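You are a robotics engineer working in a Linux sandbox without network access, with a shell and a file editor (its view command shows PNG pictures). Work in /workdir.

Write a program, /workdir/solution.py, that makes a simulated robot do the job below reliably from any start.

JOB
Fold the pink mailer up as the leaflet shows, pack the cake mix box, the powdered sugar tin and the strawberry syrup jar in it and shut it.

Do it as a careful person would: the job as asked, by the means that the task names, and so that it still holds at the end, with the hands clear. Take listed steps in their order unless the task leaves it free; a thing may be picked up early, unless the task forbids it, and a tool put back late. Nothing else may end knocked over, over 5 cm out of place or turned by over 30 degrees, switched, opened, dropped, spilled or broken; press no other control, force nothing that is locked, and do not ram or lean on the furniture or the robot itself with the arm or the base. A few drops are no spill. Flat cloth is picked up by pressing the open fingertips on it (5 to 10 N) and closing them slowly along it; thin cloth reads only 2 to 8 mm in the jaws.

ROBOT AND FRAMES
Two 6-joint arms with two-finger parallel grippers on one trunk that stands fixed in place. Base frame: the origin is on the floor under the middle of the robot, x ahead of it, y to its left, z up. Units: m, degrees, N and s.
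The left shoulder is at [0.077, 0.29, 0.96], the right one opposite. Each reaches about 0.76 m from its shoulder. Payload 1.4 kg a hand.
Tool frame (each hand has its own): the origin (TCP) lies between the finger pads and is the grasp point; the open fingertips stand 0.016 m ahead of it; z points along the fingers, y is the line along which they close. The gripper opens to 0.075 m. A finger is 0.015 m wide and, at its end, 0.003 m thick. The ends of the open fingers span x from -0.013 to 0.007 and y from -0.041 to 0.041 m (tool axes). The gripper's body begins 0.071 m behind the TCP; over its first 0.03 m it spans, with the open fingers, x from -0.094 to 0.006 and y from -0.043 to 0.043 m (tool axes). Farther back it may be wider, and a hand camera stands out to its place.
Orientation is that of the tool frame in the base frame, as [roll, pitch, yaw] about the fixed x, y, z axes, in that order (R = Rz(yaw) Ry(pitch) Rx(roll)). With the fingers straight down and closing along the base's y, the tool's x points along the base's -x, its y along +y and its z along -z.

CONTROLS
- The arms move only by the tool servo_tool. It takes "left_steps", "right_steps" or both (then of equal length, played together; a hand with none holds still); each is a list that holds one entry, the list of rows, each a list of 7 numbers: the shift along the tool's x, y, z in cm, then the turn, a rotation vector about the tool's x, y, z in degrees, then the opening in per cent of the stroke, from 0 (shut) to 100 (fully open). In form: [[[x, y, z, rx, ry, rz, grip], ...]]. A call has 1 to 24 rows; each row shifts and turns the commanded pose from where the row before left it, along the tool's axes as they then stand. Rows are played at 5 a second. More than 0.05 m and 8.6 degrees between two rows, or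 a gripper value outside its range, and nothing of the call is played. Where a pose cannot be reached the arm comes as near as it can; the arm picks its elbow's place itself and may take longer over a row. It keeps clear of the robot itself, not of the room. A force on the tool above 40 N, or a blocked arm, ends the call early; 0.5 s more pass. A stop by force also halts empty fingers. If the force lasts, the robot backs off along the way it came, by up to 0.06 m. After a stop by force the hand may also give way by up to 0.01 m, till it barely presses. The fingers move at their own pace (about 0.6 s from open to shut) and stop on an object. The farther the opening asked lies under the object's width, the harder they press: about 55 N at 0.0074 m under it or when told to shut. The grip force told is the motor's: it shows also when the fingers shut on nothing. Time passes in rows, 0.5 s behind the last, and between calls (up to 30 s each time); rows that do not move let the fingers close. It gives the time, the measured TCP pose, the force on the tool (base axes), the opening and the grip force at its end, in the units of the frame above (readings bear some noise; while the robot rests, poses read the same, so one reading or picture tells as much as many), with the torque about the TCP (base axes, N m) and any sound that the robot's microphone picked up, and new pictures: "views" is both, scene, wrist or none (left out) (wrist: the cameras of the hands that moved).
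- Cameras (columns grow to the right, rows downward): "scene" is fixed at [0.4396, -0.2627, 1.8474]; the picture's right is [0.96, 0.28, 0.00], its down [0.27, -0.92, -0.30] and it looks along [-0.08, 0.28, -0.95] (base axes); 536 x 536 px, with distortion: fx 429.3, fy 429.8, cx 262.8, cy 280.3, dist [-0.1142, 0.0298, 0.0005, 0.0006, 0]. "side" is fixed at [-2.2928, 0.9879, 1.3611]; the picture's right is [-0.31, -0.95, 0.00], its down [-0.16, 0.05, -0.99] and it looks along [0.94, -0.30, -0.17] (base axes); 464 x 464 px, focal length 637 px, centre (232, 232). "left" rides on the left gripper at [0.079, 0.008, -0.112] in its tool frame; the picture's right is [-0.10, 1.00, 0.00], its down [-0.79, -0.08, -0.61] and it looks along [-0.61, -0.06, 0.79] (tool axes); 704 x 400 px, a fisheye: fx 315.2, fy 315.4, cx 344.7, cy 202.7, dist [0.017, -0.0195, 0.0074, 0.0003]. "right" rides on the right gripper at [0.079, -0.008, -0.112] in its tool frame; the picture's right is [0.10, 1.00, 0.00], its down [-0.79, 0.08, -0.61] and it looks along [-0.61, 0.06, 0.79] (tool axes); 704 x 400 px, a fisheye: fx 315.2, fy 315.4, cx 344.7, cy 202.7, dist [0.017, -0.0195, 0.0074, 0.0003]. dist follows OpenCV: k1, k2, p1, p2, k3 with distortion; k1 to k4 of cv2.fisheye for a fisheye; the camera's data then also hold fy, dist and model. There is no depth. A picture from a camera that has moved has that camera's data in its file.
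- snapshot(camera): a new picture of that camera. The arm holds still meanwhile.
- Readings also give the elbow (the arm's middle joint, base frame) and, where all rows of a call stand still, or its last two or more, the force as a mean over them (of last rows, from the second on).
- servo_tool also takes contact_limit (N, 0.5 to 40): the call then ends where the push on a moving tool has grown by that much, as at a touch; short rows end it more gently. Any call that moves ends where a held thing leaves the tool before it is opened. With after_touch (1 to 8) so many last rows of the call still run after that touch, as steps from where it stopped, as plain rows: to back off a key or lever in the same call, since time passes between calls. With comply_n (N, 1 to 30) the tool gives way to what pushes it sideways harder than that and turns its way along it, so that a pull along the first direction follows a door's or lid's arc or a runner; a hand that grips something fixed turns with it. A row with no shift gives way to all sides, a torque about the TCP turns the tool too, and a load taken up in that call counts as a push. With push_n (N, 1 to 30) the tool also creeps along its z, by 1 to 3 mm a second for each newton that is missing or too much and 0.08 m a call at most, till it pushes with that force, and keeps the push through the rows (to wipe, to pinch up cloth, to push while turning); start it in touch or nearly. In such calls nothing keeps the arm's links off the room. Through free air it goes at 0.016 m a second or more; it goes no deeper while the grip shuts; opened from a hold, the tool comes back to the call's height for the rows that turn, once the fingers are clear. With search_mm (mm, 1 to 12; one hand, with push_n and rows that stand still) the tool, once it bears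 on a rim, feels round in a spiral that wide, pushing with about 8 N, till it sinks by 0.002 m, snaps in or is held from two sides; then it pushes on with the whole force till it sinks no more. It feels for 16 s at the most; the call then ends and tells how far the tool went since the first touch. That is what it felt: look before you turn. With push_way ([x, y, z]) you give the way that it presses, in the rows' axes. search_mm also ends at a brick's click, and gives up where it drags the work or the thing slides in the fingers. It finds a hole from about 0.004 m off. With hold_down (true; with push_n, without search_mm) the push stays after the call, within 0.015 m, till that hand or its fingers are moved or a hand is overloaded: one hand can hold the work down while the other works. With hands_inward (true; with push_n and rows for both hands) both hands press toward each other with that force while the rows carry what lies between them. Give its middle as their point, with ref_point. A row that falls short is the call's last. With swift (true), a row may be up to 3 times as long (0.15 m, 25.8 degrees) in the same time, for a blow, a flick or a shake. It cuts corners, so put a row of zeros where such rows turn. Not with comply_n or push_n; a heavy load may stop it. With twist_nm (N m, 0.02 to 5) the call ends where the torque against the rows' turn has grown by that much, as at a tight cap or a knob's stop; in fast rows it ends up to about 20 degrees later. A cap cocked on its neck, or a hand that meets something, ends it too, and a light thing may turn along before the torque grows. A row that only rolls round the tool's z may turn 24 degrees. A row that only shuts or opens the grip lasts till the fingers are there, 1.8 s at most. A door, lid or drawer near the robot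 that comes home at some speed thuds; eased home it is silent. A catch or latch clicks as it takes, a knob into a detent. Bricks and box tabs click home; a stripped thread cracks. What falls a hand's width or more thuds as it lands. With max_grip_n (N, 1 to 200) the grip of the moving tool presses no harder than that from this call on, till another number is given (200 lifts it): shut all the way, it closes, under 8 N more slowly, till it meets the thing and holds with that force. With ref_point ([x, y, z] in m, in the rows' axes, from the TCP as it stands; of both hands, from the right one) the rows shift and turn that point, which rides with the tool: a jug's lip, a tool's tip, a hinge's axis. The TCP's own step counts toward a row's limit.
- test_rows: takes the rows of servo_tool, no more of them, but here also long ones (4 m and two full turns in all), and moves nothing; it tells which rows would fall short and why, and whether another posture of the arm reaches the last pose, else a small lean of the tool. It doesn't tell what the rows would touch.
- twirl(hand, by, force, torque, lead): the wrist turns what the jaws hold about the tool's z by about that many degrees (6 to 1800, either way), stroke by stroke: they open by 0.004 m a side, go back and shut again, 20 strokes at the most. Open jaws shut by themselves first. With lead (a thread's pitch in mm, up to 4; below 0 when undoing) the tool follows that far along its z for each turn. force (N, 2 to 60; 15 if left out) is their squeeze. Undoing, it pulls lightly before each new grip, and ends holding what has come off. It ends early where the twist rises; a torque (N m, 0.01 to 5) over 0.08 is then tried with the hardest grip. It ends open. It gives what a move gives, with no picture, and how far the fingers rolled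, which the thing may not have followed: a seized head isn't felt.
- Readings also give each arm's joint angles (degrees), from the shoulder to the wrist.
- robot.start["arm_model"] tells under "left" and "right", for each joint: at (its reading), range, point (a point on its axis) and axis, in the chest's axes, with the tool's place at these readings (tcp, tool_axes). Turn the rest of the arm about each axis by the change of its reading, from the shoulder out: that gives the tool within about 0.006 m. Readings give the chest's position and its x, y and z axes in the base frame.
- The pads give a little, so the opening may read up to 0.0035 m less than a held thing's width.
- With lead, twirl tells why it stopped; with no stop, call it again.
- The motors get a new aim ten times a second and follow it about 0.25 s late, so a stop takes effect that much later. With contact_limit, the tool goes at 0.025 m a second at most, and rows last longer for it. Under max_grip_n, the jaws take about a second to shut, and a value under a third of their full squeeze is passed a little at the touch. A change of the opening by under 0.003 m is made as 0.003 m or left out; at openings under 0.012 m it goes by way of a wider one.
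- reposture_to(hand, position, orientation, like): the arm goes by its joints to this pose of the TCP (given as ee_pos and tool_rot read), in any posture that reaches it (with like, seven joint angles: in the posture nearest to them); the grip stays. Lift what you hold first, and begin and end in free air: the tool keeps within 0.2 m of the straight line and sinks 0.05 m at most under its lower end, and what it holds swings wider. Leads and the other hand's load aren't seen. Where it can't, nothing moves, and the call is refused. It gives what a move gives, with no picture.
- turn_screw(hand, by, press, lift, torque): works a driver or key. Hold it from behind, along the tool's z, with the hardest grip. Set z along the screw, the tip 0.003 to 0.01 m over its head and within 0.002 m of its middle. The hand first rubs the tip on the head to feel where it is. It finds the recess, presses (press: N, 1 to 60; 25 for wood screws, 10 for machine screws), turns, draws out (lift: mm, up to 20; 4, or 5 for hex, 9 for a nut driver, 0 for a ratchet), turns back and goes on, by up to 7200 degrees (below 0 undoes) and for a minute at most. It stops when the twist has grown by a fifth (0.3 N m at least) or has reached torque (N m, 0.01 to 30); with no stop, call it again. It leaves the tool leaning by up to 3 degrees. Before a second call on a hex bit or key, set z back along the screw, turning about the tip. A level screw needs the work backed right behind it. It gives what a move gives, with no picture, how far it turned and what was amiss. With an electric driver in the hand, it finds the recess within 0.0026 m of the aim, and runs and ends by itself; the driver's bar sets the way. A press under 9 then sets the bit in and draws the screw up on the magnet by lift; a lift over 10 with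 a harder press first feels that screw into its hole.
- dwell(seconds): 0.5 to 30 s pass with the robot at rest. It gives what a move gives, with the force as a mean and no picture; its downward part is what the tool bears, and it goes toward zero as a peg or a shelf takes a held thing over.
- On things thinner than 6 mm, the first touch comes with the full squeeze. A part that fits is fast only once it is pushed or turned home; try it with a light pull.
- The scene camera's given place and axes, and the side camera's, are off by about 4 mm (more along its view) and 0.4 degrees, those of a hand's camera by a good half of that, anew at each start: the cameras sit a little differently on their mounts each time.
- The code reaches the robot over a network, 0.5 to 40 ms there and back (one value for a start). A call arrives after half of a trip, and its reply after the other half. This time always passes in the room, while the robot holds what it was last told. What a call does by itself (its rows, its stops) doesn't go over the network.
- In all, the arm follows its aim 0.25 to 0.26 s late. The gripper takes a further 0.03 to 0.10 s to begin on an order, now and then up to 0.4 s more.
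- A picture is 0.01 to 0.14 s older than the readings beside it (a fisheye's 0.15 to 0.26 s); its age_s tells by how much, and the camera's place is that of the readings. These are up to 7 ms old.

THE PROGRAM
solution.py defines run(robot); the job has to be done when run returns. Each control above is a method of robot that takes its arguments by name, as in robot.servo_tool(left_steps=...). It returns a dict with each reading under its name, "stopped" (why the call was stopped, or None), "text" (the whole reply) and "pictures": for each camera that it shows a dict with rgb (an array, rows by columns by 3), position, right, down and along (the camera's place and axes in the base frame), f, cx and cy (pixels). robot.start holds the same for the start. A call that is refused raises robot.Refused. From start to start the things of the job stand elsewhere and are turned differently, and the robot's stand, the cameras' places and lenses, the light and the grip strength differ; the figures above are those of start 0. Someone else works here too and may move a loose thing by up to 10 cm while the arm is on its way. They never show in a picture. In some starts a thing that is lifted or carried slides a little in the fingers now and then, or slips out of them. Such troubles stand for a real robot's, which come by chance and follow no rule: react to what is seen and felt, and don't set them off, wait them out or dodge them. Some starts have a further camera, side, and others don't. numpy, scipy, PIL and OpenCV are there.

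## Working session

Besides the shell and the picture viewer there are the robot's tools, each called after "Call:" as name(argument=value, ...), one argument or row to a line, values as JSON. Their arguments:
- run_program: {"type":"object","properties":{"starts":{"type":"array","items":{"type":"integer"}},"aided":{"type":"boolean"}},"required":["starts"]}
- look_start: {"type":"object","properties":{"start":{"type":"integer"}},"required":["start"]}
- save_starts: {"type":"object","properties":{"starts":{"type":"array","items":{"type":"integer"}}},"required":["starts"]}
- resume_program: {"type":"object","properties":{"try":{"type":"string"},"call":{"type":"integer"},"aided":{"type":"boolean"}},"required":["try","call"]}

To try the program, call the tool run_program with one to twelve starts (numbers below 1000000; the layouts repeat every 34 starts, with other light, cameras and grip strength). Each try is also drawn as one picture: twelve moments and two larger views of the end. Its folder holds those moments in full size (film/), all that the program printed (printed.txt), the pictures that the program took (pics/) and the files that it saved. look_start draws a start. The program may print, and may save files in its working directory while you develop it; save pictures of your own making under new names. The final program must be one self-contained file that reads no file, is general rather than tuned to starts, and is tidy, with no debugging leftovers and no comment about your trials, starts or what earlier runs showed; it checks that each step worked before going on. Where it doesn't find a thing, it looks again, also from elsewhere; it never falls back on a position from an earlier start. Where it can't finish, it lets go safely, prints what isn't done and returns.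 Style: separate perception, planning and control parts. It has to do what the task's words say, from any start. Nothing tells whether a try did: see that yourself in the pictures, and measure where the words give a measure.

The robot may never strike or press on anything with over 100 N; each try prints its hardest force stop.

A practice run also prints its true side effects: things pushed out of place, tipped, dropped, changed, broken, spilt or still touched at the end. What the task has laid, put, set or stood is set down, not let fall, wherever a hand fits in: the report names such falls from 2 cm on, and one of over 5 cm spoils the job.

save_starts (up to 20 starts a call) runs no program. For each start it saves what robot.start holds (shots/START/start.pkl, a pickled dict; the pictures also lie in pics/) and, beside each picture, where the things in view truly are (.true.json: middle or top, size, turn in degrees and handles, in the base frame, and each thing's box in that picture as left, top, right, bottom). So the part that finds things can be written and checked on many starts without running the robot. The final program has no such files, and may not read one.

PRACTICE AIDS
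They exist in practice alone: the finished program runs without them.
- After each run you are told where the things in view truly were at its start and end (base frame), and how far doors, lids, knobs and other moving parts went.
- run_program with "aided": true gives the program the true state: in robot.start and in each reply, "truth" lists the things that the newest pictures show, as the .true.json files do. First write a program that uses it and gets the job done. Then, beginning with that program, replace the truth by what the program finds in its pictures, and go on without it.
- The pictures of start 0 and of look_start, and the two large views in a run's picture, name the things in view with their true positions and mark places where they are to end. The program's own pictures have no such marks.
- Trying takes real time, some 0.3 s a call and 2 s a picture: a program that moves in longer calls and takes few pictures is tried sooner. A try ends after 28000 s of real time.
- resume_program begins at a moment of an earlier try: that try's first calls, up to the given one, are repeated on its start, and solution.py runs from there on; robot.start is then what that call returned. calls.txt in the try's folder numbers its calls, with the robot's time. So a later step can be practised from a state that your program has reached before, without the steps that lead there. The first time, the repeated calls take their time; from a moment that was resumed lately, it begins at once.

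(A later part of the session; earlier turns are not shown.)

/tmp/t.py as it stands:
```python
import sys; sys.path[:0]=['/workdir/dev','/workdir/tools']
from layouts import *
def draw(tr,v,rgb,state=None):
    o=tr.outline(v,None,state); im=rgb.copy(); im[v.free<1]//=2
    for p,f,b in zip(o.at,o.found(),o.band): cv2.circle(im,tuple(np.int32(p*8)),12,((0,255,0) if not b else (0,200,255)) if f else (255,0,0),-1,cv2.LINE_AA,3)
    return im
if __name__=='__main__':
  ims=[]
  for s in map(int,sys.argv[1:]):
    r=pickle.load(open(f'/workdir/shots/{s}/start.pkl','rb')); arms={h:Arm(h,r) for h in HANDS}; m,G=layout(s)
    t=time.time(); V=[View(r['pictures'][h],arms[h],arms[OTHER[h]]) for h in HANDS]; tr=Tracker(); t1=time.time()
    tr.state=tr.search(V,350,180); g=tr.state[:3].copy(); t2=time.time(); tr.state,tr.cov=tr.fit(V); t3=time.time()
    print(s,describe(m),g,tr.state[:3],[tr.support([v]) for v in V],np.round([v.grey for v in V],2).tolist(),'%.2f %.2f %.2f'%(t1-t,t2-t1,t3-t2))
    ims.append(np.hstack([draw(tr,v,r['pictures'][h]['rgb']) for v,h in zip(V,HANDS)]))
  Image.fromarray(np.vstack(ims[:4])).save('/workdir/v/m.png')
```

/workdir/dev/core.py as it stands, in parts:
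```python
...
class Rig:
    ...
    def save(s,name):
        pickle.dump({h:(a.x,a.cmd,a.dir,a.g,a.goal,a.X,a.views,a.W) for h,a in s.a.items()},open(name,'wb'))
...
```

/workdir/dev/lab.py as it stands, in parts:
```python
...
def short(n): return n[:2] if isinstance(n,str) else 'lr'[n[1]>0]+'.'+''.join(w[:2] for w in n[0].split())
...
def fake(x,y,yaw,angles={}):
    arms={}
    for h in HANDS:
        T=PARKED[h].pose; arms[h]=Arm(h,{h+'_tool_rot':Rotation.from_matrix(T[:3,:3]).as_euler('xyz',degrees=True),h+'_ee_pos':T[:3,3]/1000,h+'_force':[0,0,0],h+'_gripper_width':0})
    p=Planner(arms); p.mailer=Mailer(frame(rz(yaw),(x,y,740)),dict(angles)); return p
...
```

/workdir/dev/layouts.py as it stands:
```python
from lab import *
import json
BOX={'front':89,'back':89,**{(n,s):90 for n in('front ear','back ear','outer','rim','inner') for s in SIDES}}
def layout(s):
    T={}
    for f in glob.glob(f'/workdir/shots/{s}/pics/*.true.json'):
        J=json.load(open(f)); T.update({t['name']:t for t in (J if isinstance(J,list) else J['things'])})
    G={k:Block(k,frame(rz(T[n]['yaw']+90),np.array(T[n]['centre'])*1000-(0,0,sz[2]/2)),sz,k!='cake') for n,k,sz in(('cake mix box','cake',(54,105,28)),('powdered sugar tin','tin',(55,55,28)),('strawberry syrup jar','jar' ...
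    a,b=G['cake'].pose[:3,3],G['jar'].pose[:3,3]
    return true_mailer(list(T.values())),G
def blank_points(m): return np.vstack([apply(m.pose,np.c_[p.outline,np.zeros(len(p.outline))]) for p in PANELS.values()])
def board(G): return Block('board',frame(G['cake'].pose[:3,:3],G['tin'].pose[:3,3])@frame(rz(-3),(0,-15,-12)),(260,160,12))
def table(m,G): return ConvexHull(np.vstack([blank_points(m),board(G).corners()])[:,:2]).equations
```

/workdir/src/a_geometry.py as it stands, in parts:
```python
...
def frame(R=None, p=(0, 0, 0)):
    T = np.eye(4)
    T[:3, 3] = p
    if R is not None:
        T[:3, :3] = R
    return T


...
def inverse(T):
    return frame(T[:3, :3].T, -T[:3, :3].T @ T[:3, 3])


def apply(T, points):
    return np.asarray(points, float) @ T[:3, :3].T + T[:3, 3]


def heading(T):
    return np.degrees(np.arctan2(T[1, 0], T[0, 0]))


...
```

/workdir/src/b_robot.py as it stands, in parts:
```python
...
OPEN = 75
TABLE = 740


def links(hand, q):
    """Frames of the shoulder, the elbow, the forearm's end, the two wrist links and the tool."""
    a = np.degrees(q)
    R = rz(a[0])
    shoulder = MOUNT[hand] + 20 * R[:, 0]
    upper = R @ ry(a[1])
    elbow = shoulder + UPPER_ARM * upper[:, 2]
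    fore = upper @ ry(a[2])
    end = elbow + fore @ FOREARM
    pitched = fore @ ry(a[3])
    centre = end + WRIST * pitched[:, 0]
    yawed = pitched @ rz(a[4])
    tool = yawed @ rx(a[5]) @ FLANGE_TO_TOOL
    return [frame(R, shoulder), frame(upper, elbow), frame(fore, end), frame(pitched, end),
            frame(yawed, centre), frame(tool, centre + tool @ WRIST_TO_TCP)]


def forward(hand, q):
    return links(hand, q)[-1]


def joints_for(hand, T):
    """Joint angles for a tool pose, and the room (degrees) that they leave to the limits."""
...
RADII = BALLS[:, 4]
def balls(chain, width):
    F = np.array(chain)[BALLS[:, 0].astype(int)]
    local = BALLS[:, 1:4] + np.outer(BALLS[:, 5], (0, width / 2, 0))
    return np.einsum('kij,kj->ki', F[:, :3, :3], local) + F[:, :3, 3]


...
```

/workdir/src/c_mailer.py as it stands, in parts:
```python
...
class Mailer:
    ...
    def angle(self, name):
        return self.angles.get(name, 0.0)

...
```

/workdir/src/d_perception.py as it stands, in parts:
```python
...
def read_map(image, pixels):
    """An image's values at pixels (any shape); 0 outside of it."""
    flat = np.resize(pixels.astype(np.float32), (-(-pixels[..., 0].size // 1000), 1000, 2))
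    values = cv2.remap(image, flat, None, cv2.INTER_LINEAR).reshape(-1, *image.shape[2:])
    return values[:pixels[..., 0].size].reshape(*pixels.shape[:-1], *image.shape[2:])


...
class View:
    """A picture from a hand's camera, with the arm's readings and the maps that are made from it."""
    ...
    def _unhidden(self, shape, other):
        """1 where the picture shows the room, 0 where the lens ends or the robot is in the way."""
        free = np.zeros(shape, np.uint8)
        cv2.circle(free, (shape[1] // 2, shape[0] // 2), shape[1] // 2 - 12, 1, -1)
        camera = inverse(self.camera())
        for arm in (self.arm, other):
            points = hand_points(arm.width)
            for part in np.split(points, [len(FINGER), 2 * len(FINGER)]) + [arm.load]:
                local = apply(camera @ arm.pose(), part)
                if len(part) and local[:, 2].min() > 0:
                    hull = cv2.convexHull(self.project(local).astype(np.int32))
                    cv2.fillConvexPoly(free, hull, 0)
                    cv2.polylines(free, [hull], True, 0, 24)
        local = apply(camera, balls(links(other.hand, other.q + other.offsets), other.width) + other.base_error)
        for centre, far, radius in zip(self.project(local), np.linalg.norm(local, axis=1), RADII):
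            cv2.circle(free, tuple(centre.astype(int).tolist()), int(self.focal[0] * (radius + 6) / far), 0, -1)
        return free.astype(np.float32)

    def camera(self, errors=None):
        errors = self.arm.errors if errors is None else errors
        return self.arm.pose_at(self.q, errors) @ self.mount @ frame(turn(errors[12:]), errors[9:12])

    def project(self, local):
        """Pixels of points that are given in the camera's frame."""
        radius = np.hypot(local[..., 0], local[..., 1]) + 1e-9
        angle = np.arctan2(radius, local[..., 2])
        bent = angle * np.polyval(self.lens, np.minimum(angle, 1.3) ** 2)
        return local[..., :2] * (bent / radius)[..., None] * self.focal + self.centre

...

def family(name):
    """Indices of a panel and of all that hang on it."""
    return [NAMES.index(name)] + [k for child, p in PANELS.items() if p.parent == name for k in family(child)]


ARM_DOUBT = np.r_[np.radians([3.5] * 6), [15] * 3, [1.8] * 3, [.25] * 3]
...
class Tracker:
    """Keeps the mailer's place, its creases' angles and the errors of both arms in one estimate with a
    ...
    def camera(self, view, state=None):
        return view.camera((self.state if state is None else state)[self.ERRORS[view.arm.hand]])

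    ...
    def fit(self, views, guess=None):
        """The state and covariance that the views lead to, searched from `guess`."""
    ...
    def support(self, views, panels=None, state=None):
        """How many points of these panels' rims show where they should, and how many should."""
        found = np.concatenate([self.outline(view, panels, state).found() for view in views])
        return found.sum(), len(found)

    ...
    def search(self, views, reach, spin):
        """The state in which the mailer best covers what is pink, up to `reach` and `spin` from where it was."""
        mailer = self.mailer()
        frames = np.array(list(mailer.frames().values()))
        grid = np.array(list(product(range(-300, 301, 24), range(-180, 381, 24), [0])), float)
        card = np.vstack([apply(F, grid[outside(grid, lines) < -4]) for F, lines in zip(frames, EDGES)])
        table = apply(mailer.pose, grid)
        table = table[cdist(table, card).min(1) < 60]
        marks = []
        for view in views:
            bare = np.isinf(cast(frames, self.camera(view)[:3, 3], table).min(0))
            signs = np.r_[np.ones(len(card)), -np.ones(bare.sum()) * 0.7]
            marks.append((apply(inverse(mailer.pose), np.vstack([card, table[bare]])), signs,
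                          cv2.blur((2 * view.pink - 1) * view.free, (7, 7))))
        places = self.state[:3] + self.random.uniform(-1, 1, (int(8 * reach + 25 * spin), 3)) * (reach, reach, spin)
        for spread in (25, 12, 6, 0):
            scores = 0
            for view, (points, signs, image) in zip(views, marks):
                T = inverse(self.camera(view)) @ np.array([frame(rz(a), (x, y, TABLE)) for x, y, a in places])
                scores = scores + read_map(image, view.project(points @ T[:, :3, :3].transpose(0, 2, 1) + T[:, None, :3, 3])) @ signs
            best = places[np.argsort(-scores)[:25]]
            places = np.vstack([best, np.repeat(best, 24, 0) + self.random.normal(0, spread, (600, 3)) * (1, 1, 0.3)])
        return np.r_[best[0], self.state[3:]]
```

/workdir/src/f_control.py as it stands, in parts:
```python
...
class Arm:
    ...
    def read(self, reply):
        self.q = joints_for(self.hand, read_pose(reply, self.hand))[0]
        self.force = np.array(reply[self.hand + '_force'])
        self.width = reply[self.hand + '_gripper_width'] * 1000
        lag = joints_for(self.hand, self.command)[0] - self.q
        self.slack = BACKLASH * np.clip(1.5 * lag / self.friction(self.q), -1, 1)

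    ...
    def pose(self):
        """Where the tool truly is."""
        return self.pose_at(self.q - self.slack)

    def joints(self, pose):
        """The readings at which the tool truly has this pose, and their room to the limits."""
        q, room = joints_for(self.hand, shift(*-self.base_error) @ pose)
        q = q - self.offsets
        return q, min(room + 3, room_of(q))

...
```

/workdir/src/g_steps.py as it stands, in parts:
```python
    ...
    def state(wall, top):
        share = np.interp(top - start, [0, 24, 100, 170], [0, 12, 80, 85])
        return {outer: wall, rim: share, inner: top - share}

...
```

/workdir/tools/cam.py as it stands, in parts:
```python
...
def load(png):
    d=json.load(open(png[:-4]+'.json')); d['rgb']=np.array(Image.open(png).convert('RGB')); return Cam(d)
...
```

View /workdir/v/m.png

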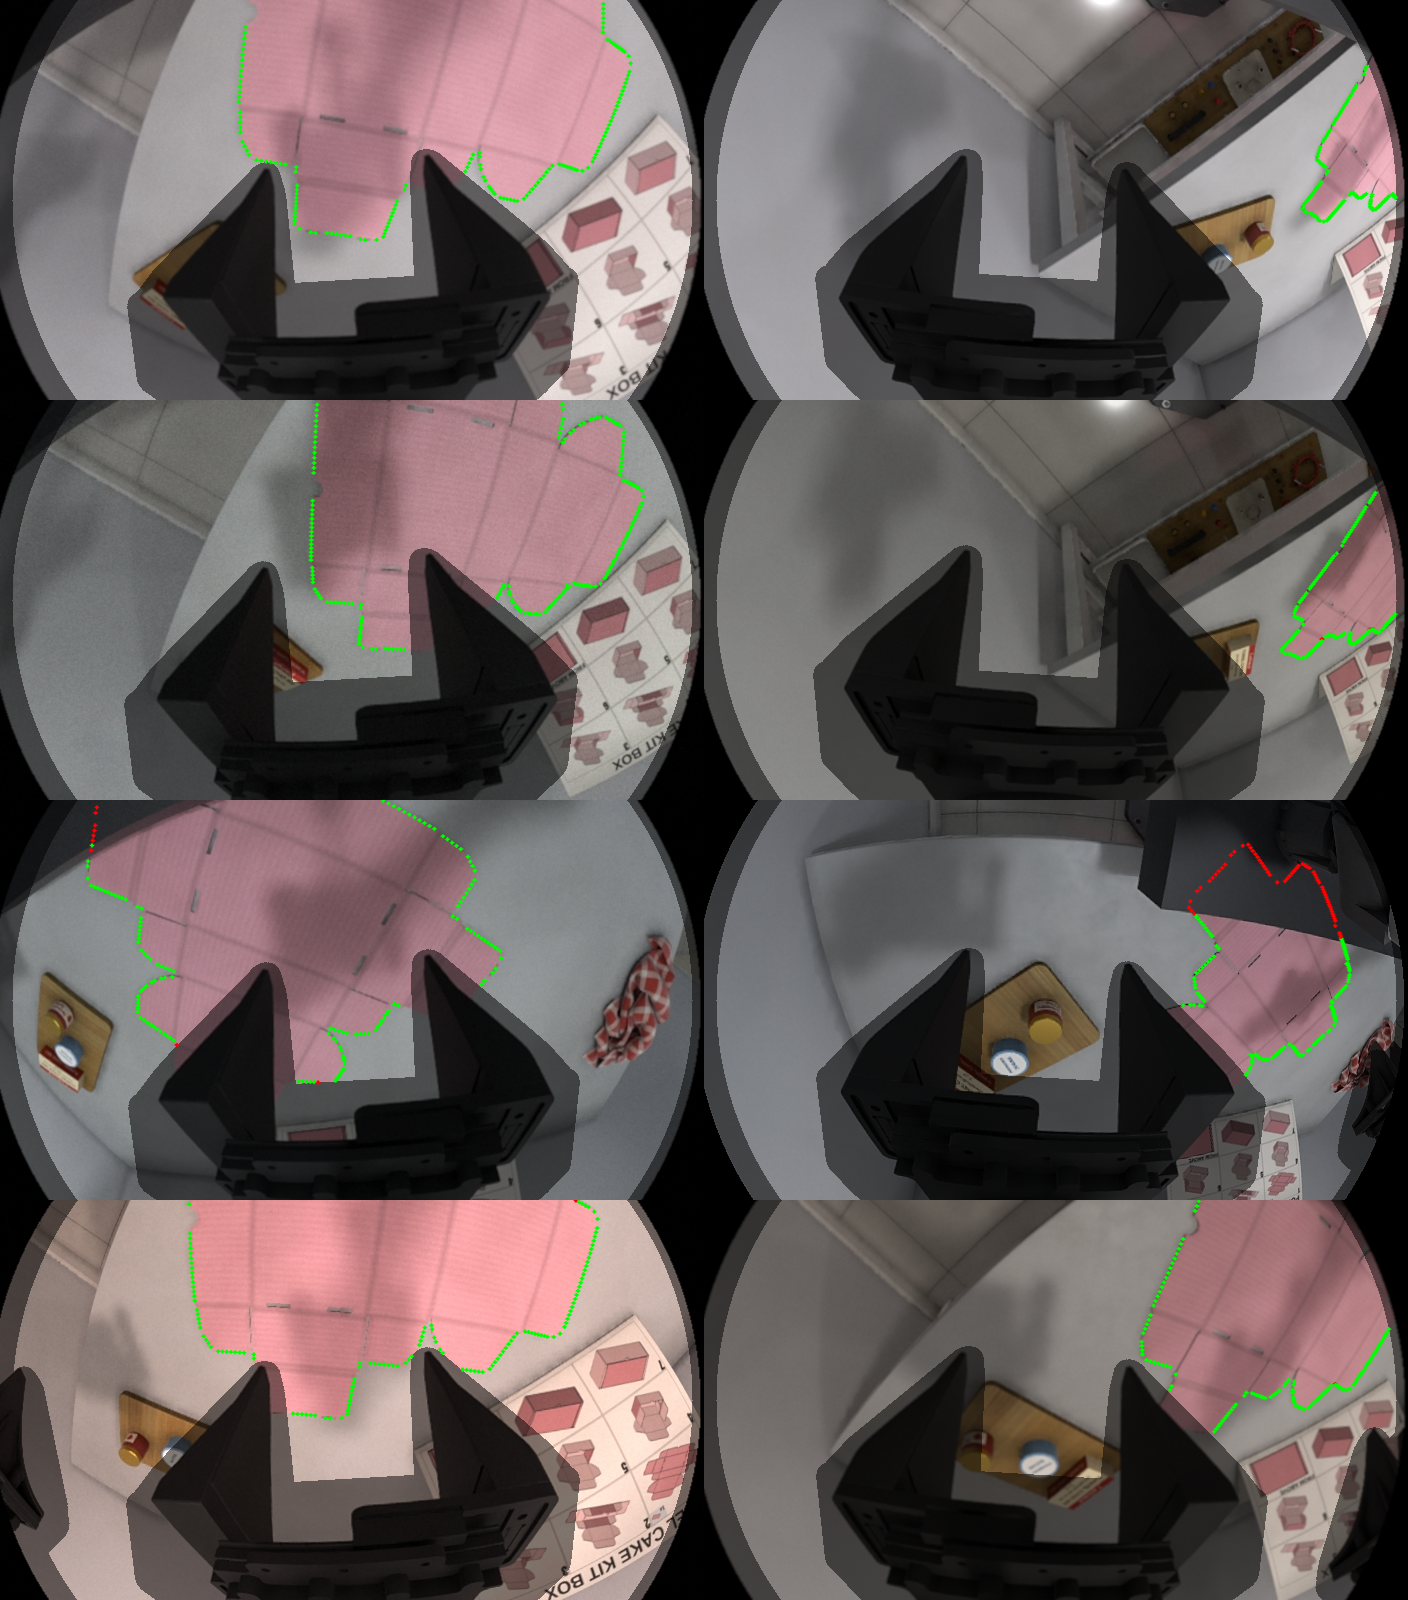

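```bash
cd /workdir; python3 - <<'E'
p='src/d_perception.py'; s=open(p).read()
s=s.replace("""        return free.astype(np.float32)
""","""        cv2.fillPoly(free, [self.project(apply(camera, PLATE)).astype(np.int32)], 0)
        return free.astype(np.float32)
""")
open(p,'w').write(s)
p='src/b_robot.py'; s=open(p).read()
s=s.replace("TABLE = 740\n","""TABLE = 740
PLATE = np.vstack([np.linspace((*a, 868), (*b, 868), 20) for a, b in          # round the trunk's plate
                   [((-100, -390), (165, -390)), ((165, -390), (165, 390)), ((165, 390), (-100, 390))]])
""")
open(p,'w').write(s)
E
cp /tmp/t.py dev/vis.py; sed -i 's/print(s,describe(m).*/print(s,g-np.r_[m.pose[:2,3],heading(m.pose)],tr.state[:3]-np.r_[m.pose[:2,3],heading(m.pose)],[\"%d\/%d\"%tr.support([v]) for v in V])/' dev/vis.py; python3 dev/vis.py $(seq 0 33)
```

```text
0 [ 21.3 -26.2   6.6] [ -7.3 -12.3   2.2] ['153/153', '110/110']
1 [-9.5 -4.3  3.4] [-4.8  2.2  1.6] ['167/167', '196/196']
2 [ 6.9  0.3 -0.5] [-1.4  0.2  0.2] ['164/164', '193/193']
3 [-7.1 12.1 -0.6] [-8.5  3.1  1.5] ['134/134', '163/163']
4 [ -2.2 -10.9   4.4] [-12.4  -8.9   3.1] ['131/131', '144/144']
5 [-13.6  14.2   1.8] [-3.7  7.3  1.4] ['179/179', '146/149']
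6 [ 0.8  2.9 -2. ] [-3.3 -1.3  0.5] ['147/147', '172/172']
7 [-13.8   5.4  -4.6] [ 1.8 -4.2 -2.5] ['184/184', '105/105']
8 [ 9.4 -9.   2.9] [-0.9 -2.7  0.6] ['158/158', '151/160']
9 [ -5.6 -10.3   1.4] [-6.  -6.2  0.4] ['147/148', '124/124']
10 [  9.8 -12.2  -1.5] [ 0.9 -6.5 -2.3] ['132/133', '174/174']
11 [-5.1  6.6 -1. ] [ 2.4 -0.  -0. ] ['153/153', '189/189']
12 [ 10.  -18.    2.1] [-0.8 -2.5 -0.6] ['149/150', '167/172']
13 [-7.9 12.7 -2.3] [ 1.9  4.3 -1.1] ['149/149', '145/145']
14 [-11.3   6.6   0.5] [-4.2  0.8  0.2] ['168/169', '176/177']
15 [  0.9 -24.9   3.7] [-12.6  -9.1   1.2] ['142/146', '110/126']
16 [-6.3 -3.8  1.1] [-8.5 -6.1  0. ] ['166/166', '217/218']
17 [  7.7 -23.    2.2] [-0.1 -7.1  1. ] ['171/172', '138/139']
18 [-0.4 17.   0.5] [2.1 4.  0.2] ['131/132', '155/158']
19 [ 0.6 -3.7  1.2] [-2.  -2.9 -0.2] ['149/149', '122/123']
20 [11.  -5.9  6.7] [-3.4 -2.2  2.2] ['138/139', '106/107']
21 [ 36.6   8.5 125.8] [ 43.8  -5.1 125. ] ['60/151', '86/212']
22 [-1.6 13.8  0.5] [-3.   4.4  1. ] ['168/168', '129/130']
23 [-10.8   1.2  -3.3] [ 3.1 -0.4 -2.1] ['146/147', '164/164']
24 [15.2  1.1 -0.5] [ 6.3 -1.2 -0.7] ['148/148', '171/171']
25 [-3.8 -4.6 -1.2] [ 1.1 -2.8  0.4] ['135/136', '122/123']
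26 [  2.5 -13.4   0.4] [ 0.9 -4.2 -0.3] ['133/133', '155/155']
27 [-4.  -4.3  0.6] [ 1.9 -2.5  0.6] ['156/157', '160/160']
28 [ 13.2 -20.2   0.2] [ 2.  -9.6  0.3] ['103/104', '131/134']
29 [15.1 57.1 -6.6] [ 3.2 21.1  0.4] ['130/130', '202/203']
30 [-0.9 12.6 -2.3] [ 1.9  4.  -0.5] ['149/149', '189/189']
31 [4.  0.7 0.7] [-0.3  0.4 -0.2] ['133/134', '143/145']
32 [12.  14.2 -1.6] [ 6.8  7.7 -1.5] ['145/146', '137/138']
33 [  6.  -16.6  -1.1] [-0.  -3.5 -0.4] ['140/140', '109/111']
```

```bash
cd /workdir; python3 - <<'E'
p='src/d_perception.py'; s=open(p).read()
old=s[s.index("        places = self.state[:3] + self.random.uniform"):]
new='''
        def scores(places):
            total = 0
            for view, (points, signs, image) in zip(views, marks):
                T = inverse(self.camera(view)) @ np.array([frame(rz(a), (x, y, TABLE)) for x, y, a in places])
                total = total + read_map(image, view.project(points @ T[:, :3, :3].transpose(0, 2, 1) + T[:, None, :3, 3])) @ signs
            return total

        places = self.state[:3] + self.random.uniform(-1, 1, (int(8 * reach + 25 * spin), 3)) * (reach, reach, spin)
        return np.r_[climb(scores, places, np.outer((25, 15, 8, 4), (1, 1, 0.3)), self.random), self.state[3:]]
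'''
s=s.replace(old,new)
s=s.replace('''def family(name):''','''def climb(scores, places, spreads, random, kept=40):
    """The place with the highest score: the best ones of `places` each wander uphill, in ever shorter steps."""
    places = places[np.argsort(-scores(places))[:kept]]
    for spread in spreads:
        tried = places[:, None] + random.normal(0, 1, (len(places), 20, 3)) * spread * (np.arange(20) > 0)[:, None]
        values = scores(tried.reshape(-1, 3)).reshape(-1, 20)
        places = tried[np.arange(len(tried)), values.argmax(1)]
    return places[values.max(1).argmax()]


def family(name):''')
open(p,'w').write(s)
E
python3 dev/vis.py 21 29 0; cat > /tmp/t2.py <<'E'
import sys; sys.path[:0]=['/workdir/dev','/workdir/tools']
from vis import *
rng=np.random.default_rng(1); ims=[]
fs=sorted(glob.glob('/workdir/runs/*/shot_*.pkl'))
for f in fs[::2]:
    h='left' if 'left' in f[-10:] else 'right'
    pic,P,Fq,err,w,m,oth=pickle.load(open(f,'rb')); p=fake(0,0,0); a=p.arms[h]; a.errors=err; a.q=joints_for(h,Fq)[0]; a.slack=a.q-a.joints(P)[0]; a.width=w
    b=p.arms[OTHER[h]]; b.q=oth[b.hand][2]; b.width=oth[b.hand][1]; b.errors[6:9]=oth[b.hand][0][:3,3]-forward(b.hand,b.q)[:3,3]
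    v=View(pic,a,b,np.zeros(2)); tr=Tracker(); true=np.r_[m.pose[:2,3],heading(m.pose),[m.angle(n) for n in NAMES[1:]]]
    sd=np.r_[10,10,3,[5]*16]; tr.state[:19]=true+rng.normal(0,sd); tr.state[tr.ERRORS[h]]=err
    tr.cov=np.diag(np.r_[sd,ARM_DOUBT*.06,ARM_DOUBT*.06]**2); tr.state,tr.cov=tr.fit([v]); e=tr.state[:19]-true; s=np.sqrt(np.diag(tr.cov))[:19]
    print(f[14:17],f[-12:-4],'%d/%d'%tr.support([v]),e[:3],' '.join('%s%+.0f'%(short(n),x) for n,x,y in zip(NAMES[1:],e[3:],s[3:]) if y<2.5))
    ims.append(draw(tr,v,pic['rgb']))
ims=ims[int(sys.argv[1])::3][:8]
Image.fromarray(np.vstack([np.hstack(ims[k:k+2]) for k in range(0,len(ims)-1,2)])).save('/workdir/v/m.png')
E
python3 /tmp/t2.py 0
```

```text
21 [  37.2    8.9 -234.5] [  44.7   12.8 -237.2] ['61/152', '97/235']
29 [15.1 57.3 -6.8] [ 9.8 29.1 -0.3] ['63/135', '202/203']
0 [ 20.4 -27.3   6.4] [ -7.5 -12.7   2.2] ['153/153', '110/110']
028 t_a_left 105/105 [-0.6  0.9 -0.1] ba-1 li+1 r.wi-1 l.baea-0 l.ou+0
028 t_b_left 134/148 [-6.1 -3.1  0.3] ba+3 fl-0 r.baea+4 r.ou+2 r.wi-4 l.frea+0 l.ou+0
031 t_c_left 28/30 [-5.4  0.5 -1.3] fr+1 l.ou-1
033 t_c_left 30/32 [-4.6 -2.7 -0.3] fr-0 l.baea+0 l.ou-1
037 t_c_left 20/21 [-4.  -1.1  0.8] fr+1 l.ou+1
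038 t_c_left 47/48 [-12.3   5.2  -0.7] ba-1 r.wi-4
039 t_c_left 107/117 [-1.3 -4.3  0.5] fr+1 ba-0 r.wi-0 l.ou+1
Traceback (most recent call last):
  File "/tmp/t2.py", line 9, in <module>
    v=View(pic,a,b,np.zeros(2)); tr=Tracker(); true=np.r_[m.pose[:2,3],heading(m.pose),[m.angle(n) for n in NAMES[1:]]]
  File "/workdir/src/d_perception.py", line 43, in __init__
    level = np.percentile(rgb[self.free > 0].max(-1), 80)
    return _quantile_unchecked(
        a, q, axis, out, overwrite_input, method, keepdims, weights)
    return _ureduce(a,
                    func=_quantile_ureduce_func,
    ...<5 lines>...
                    overwrite_input=overwrite_input,
                    method=method)
    r = func(a, **kwargs)
    result = _quantile(arr,
                       quantiles=q,
    ...<2 lines>...
                       out=out,
                       weights=wgt)
    slices_having_nans = np.isnan(arr[-1, ...])
                                  ~~~^^^^^^^^^
IndexError: index -1 is out of bounds for axis 0 with size 0
```

View /workdir/v/m.png

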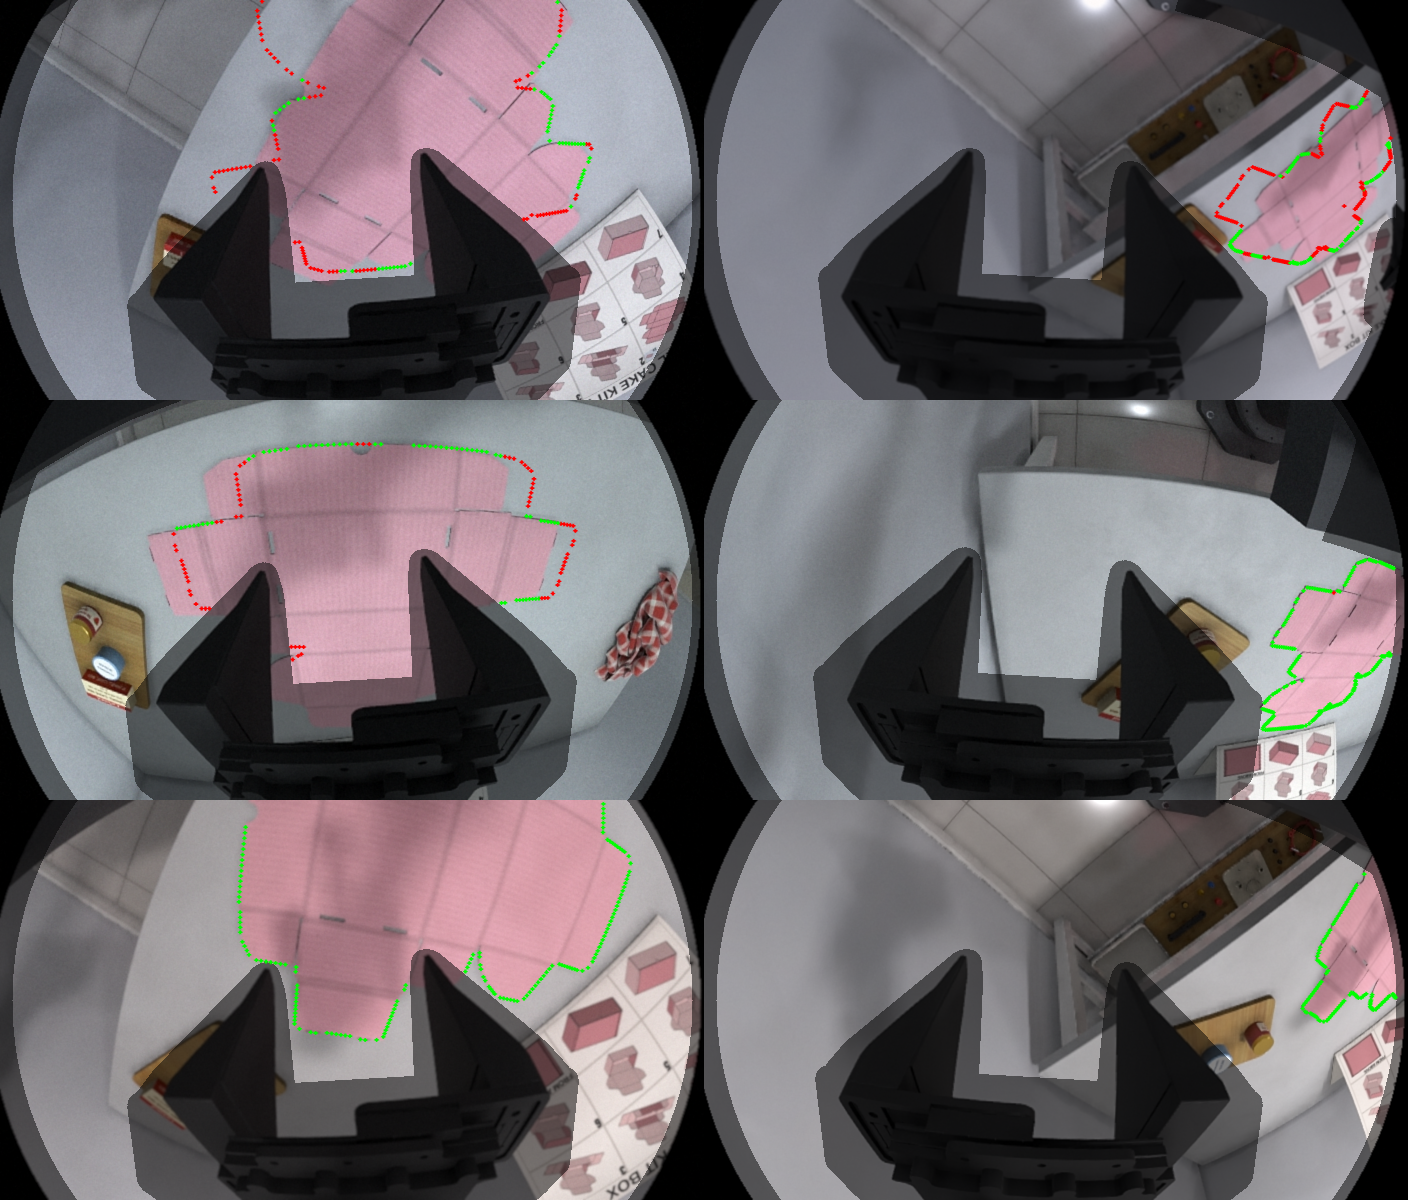

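```bash
cd /workdir; python3 - <<'E'
p='src/b_robot.py'; s=open(p).read()
i=s.index('PLATE ='); j=s.index('\n\n\ndef links')
s=s[:i]+"PLATE = np.array(list(product((20, 60, 100, 140), range(-360, 361, 40), [860], [24])))      # balls on the trunk's plate"+s[j:]
open(p,'w').write(s)
p='src/d_perception.py'; s=open(p).read()
i=s.index("        local = apply(camera, balls("); j=s.index("        return free.astype")
s=s[:i]+'''        body = balls(links(other.hand, other.q + other.offsets), other.width) + other.base_error
        local = apply(camera, np.vstack([body, PLATE[:, :3]]))
        for centre, far, radius in zip(self.project(local), np.linalg.norm(local, axis=1), np.r_[RADII, PLATE[:, 3]]):
            cv2.circle(free, tuple(centre.astype(int).tolist()), int(self.focal[0] * (radius + 6) / far), 0, -1)
'''+s[j:]
open(p,'w').write(s)
E
python3 /tmp/t2.py 0
```

```text
028 t_a_left 105/105 [-0.6  0.9 -0.1] ba-1 li+1 r.wi-1 l.baea-0 l.ou+0
028 t_b_left 134/148 [-6.1 -3.1  0.3] ba+3 fl-0 r.baea+4 r.ou+2 r.wi-4 l.frea+0 l.ou+0
031 t_c_left 54/65 [-4.5  0.5 -1.2] fr+1 r.baea-1 l.ou-1
033 t_c_left 41/45 [-5.2 -2.5 -0.6] fr-0 l.baea+1 l.ou-1
037 t_c_left 39/39 [-5.2 -2.2 -0.1] fr+1 l.frea-0 l.ou+0
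038 t_c_left 78/83 [-6.4  2.7 -1.2] ba-0 r.baea+3 r.ou+4 r.wi-4 l.ou-1
039 t_c_left 122/132 [-1.3 -4.2  0.4] fr+1 ba-0 r.wi-0 l.ou+0
040 t_c_left 86/87 [ 0.3 -0.7  0.4] fr-0 ba+0 l.baea+0 l.ou+1
041 _a_right 75/76 [-3.3  1.7  0.3] 
041 _b_right 57/57 [-11.8   0.3  -0.4] 
041 _c_right 66/66 [-7.   3.5  0.4] 
043 _c_right 84/90 [-2.1  6.9  0.4] fr+2
043 _d_right 147/161 [-1.8  2.1  0.7] fr+0 ba+2 li-3 r.baea-7 r.ou+0 l.ou-5
045 _d_right 74/100 [ 0.8 -0.   0.2] fr-0 r.ou-3
046 _a_right 65/79 [-3.3  6.1  0.1] ba-1
047 _b0_left 159/160 [-2.7 -4.   0.5] fr+1 ba+0 li-0 fl+0 l.baea-1 l.ou-1 l.wi-2
047 _b2_left 170/177 [ 0.  -4.5  0.2] fr-1 ba+0 li+1 fl-2 l.baea+0 l.ou-0
047 _b4_left 134/148 [-0.4 -1.9  0.4] fr+1 ba+1 li-2 fl+1 l.baea+0 l.ou-13
048 _a_right 65/89 [-4.3  0.9  0.2] 
050 t_b_left 72/79 [0.3 1.6 0.1] fr-1
052 t_a_left 35/87 [-4.9  7.6  0.1] 
053 _a_right 229/239 [-3.2  0.4  0.2] fr+1 ba+2 r.ou-0 l.ou+1
066 t_a_left 90/93 [ 8.  -0.2  0.1] fl+0 r.ou-0 l.wi+2
```

View /workdir/v/m.png

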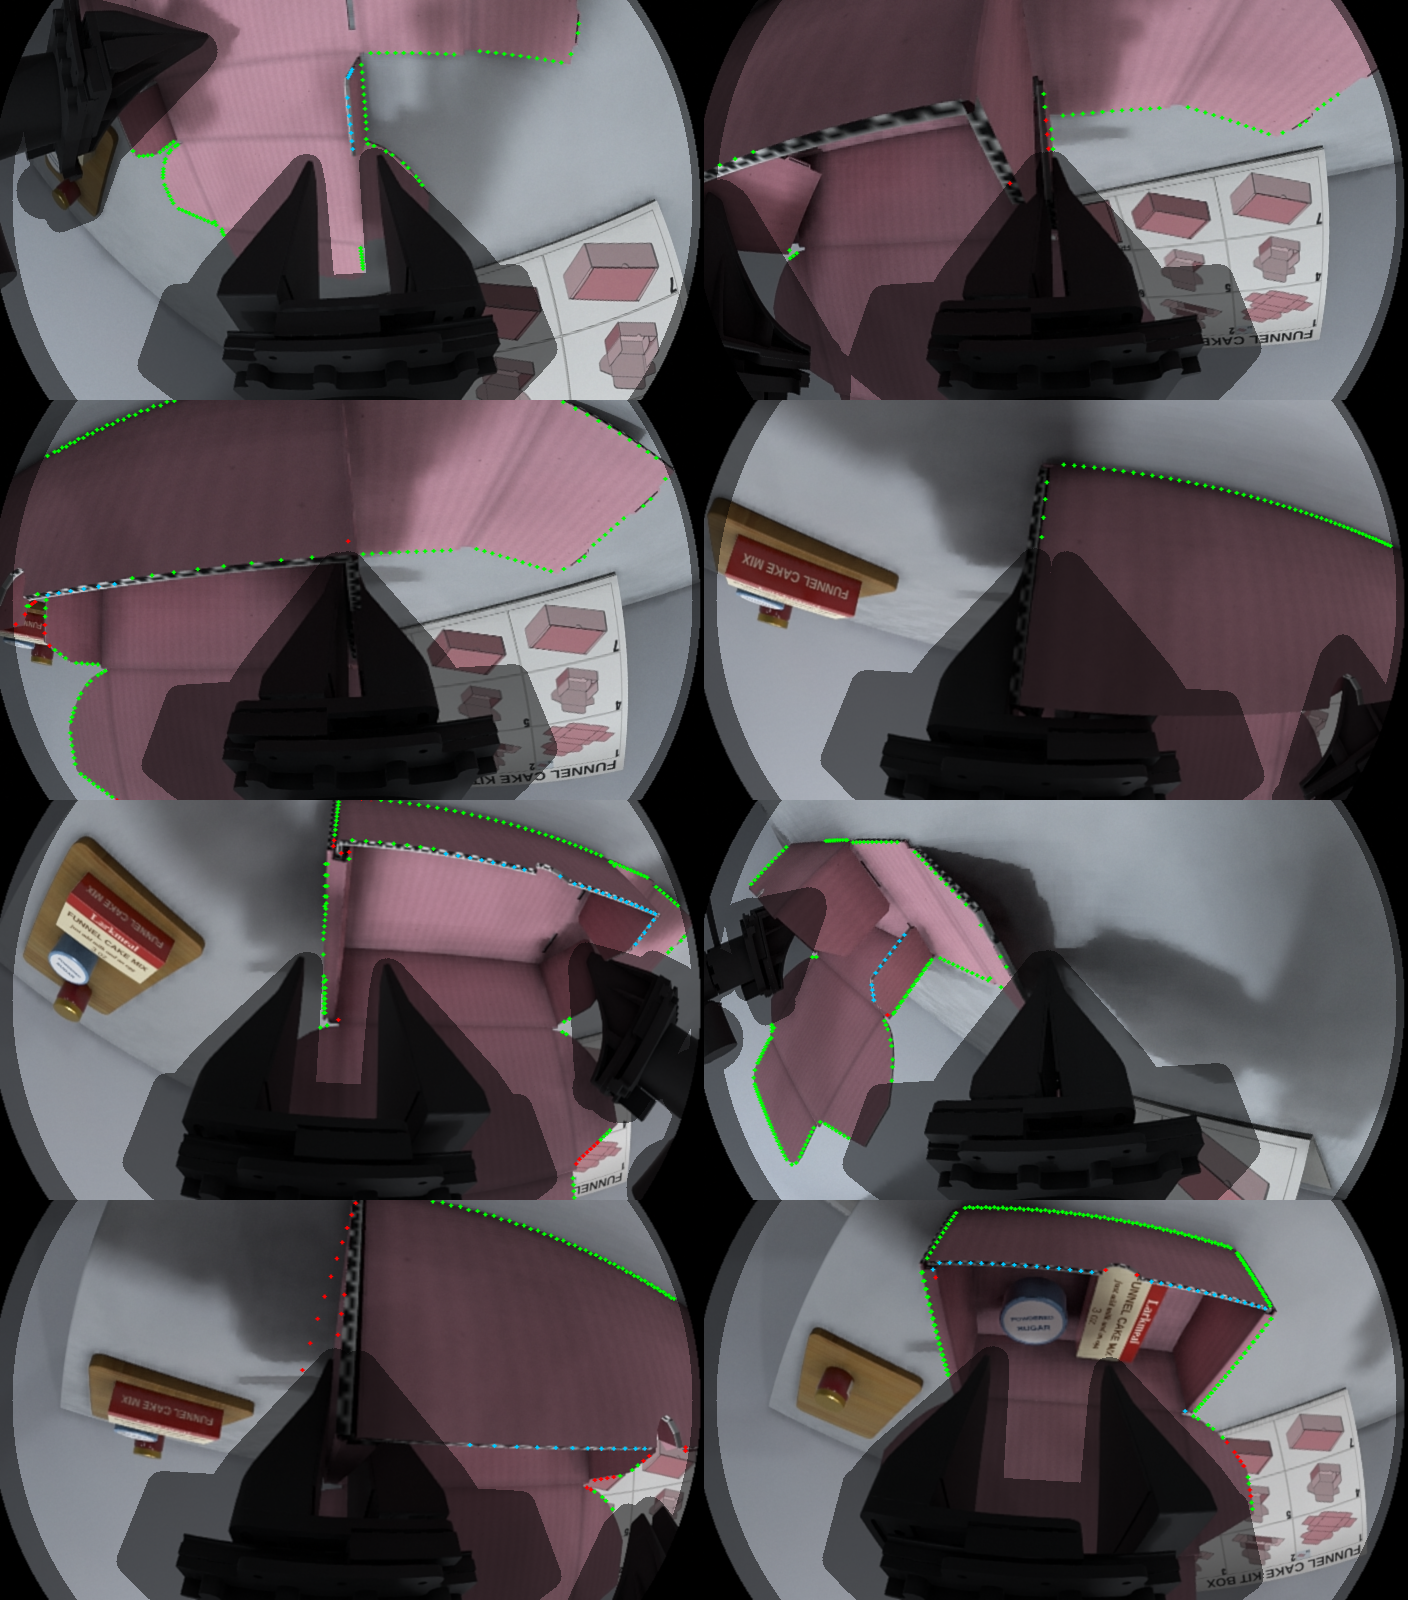

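```bash
cd /workdir; while pgrep -f fmap.py >/dev/null; do sleep 5; done; cat /tmp/f0.log /tmp/f1.log | tail -3; cat > tools/fshow.py <<'E'
import pickle
R={**pickle.load(open('/tmp/fmap_0.pkl','rb')),**pickle.load(open('/tmp/fmap_1.pkl','rb'))}
def worst(o):
    o=dict(o)
    if 'in1' in o:
        a=min(o.pop('ck-1',-1),o.pop('ro1',-1)); b=min(o.pop('ck1',-1),o.pop('ro-1',-1)); o['cL' if a>=b else 'cR']=max(a,b)
    k=min(o,key=o.get); return '%5.2f %-4s'%(o[k],k)
for ph in (1,2):
  for yaw in sorted({g[2] for p,g in R if p==ph}):
    print('phase',ph,'yaw',yaw,'y=',sorted({g[1] for p,g in R if p==ph}))
    for x in sorted({g[0] for p,g in R if p==ph}): print(' ',x,' '.join(worst(R[ph,(x,y,yaw)]) for y in sorted({g[1] for p,g in R if p==ph})))
E
python3 tools/fshow.py
```

```text
phase 1 yaw -100 y= [0, 50, 100, 150, 200]
  340 -0.00 cL   -0.00 cL   -0.00 cL   -0.00 cL   -0.00 cL  
  370 -0.08 cL    0.09 cL    0.18 cL    0.18 cL    0.00 sb1 
  400  0.18 cR    0.00 pb1   0.00 pb1   0.01 cL    0.00 sb1 
  430 -0.08 cR   -0.31 cR   -0.31 cL   -0.18 cL   -0.18 cL  
phase 1 yaw -90 y= [0, 50, 100, 150, 200]
  340 -0.73 cR   -0.34 cR   -0.25 cR   -0.28 cL   -0.28 cL  
  370  0.00 sc    0.00 sc    0.16 sc    0.17 sc    0.00 cr  
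  400 -0.08 cR    0.00 pb1   0.00 pb1   0.18 cL    0.00 sb1 
  430 -0.31 cR   -0.18 cL   -0.08 cL   -0.08 cL    0.00 sb1 
phase 1 yaw -80 y= [0, 50, 100, 150, 200]
  340 -0.00 cR   -0.08 cR   -0.31 cR   -1.00 cL   -1.00 cL  
  370 -0.08 cR   -0.28 cL   -0.36 cL   -0.42 cL   -0.29 cL  
  400  0.08 cr    0.00 pb1   0.00 pb1   0.00 sb1   0.00 sb1 
  430 -0.08 cL    0.00 pb1   0.00 pb1   0.00 pb1   0.00 sb1 
phase 1 yaw -70 y= [0, 50, 100, 150, 200]
  340 -0.08 cR   -0.31 cR   -1.00 cL   -1.00 cL   -1.00 cL  
  370 -0.31 cR   -1.00 cL   -1.00 cL   -1.00 cL   -1.00 cL  
  400  0.01 cL   -0.09 cL   -0.17 cL   -0.18 cL   -0.18 cL  
  430  0.00 pb1   0.00 pb1   0.00 pb1   0.00 pb1   0.00 sc  
phase 1 yaw -60 y= [0, 50, 100, 150, 200]
  340 -1.00 cL   -1.00 cL   -1.00 cL   -1.00 cL   -1.00 cL  
  370 -1.00 cL   -1.00 cL   -1.00 cL   -1.00 cL   -1.00 cL  
  400 -0.26 cL   -0.57 cL   -0.91 cL   -1.00 cL   -1.00 cL  
  430  0.00 pb1   0.00 pb1   0.00 pb1   0.00 pb1  -0.09 cL  
phase 1 yaw -50 y= [0, 50, 100, 150, 200]
  340 -1.00 cL   -1.00 cL   -1.00 cL   -1.00 cL   -1.00 cL  
  370 -1.00 cL   -1.00 cL   -1.00 cL   -1.00 cL   -1.00 cL  
  400 -0.68 cL   -0.97 cL   -1.00 cL   -1.00 cL   -1.00 cL  
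  430 -1.00 cL   -1.00 cL   -1.00 cL   -1.00 cL   -1.00 cL  
phase 2 yaw -100 y= [-50, 0, 50, 100, 150]
  370 -0.07 r1    0.04 r1    0.30 r1    0.30 r1    0.00 lid 
  400  0.00 lid   0.45 lid   0.22 lid   0.00 lid   0.00 lid 
  430  0.00 lid   0.00 lid   0.00 lid   0.00 w-1   0.00 w-1 
phase 2 yaw -90 y= [-50, 0, 50, 100, 150]
  370  0.58 be1   0.58 be-1  0.58 be1   0.58 be1   0.58 be1 
  400  0.58 be1   0.58 be1   0.58 be1   0.58 be1   0.58 be1 
  430  0.58 be1   0.58 lid   0.58 be1   0.58 be1   0.00 lid 
phase 2 yaw -80 y= [-50, 0, 50, 100, 150]
  370  0.30 r-1   0.04 r-1  -0.07 r-1  -0.08 r-1  -0.08 r-1 
  400  0.22 lid   0.45 lid   0.00 lid   0.00 lid   0.00 lid 
  430  0.00 lid   0.00 lid   0.00 lid   0.00 lid   0.00 lid 
phase 2 yaw -70 y= [-50, 0, 50, 100, 150]
  370 -0.00 r-1  -0.00 r-1  -0.00 r-1  -0.00 r-1  -0.00 r-1 
  400 -0.00 r-1  -0.00 r-1  -0.00 r-1  -0.00 r-1  -0.00 r-1 
  430  0.00 w1    0.00 w1    0.00 w1    0.00 w1    0.00 w1  
```

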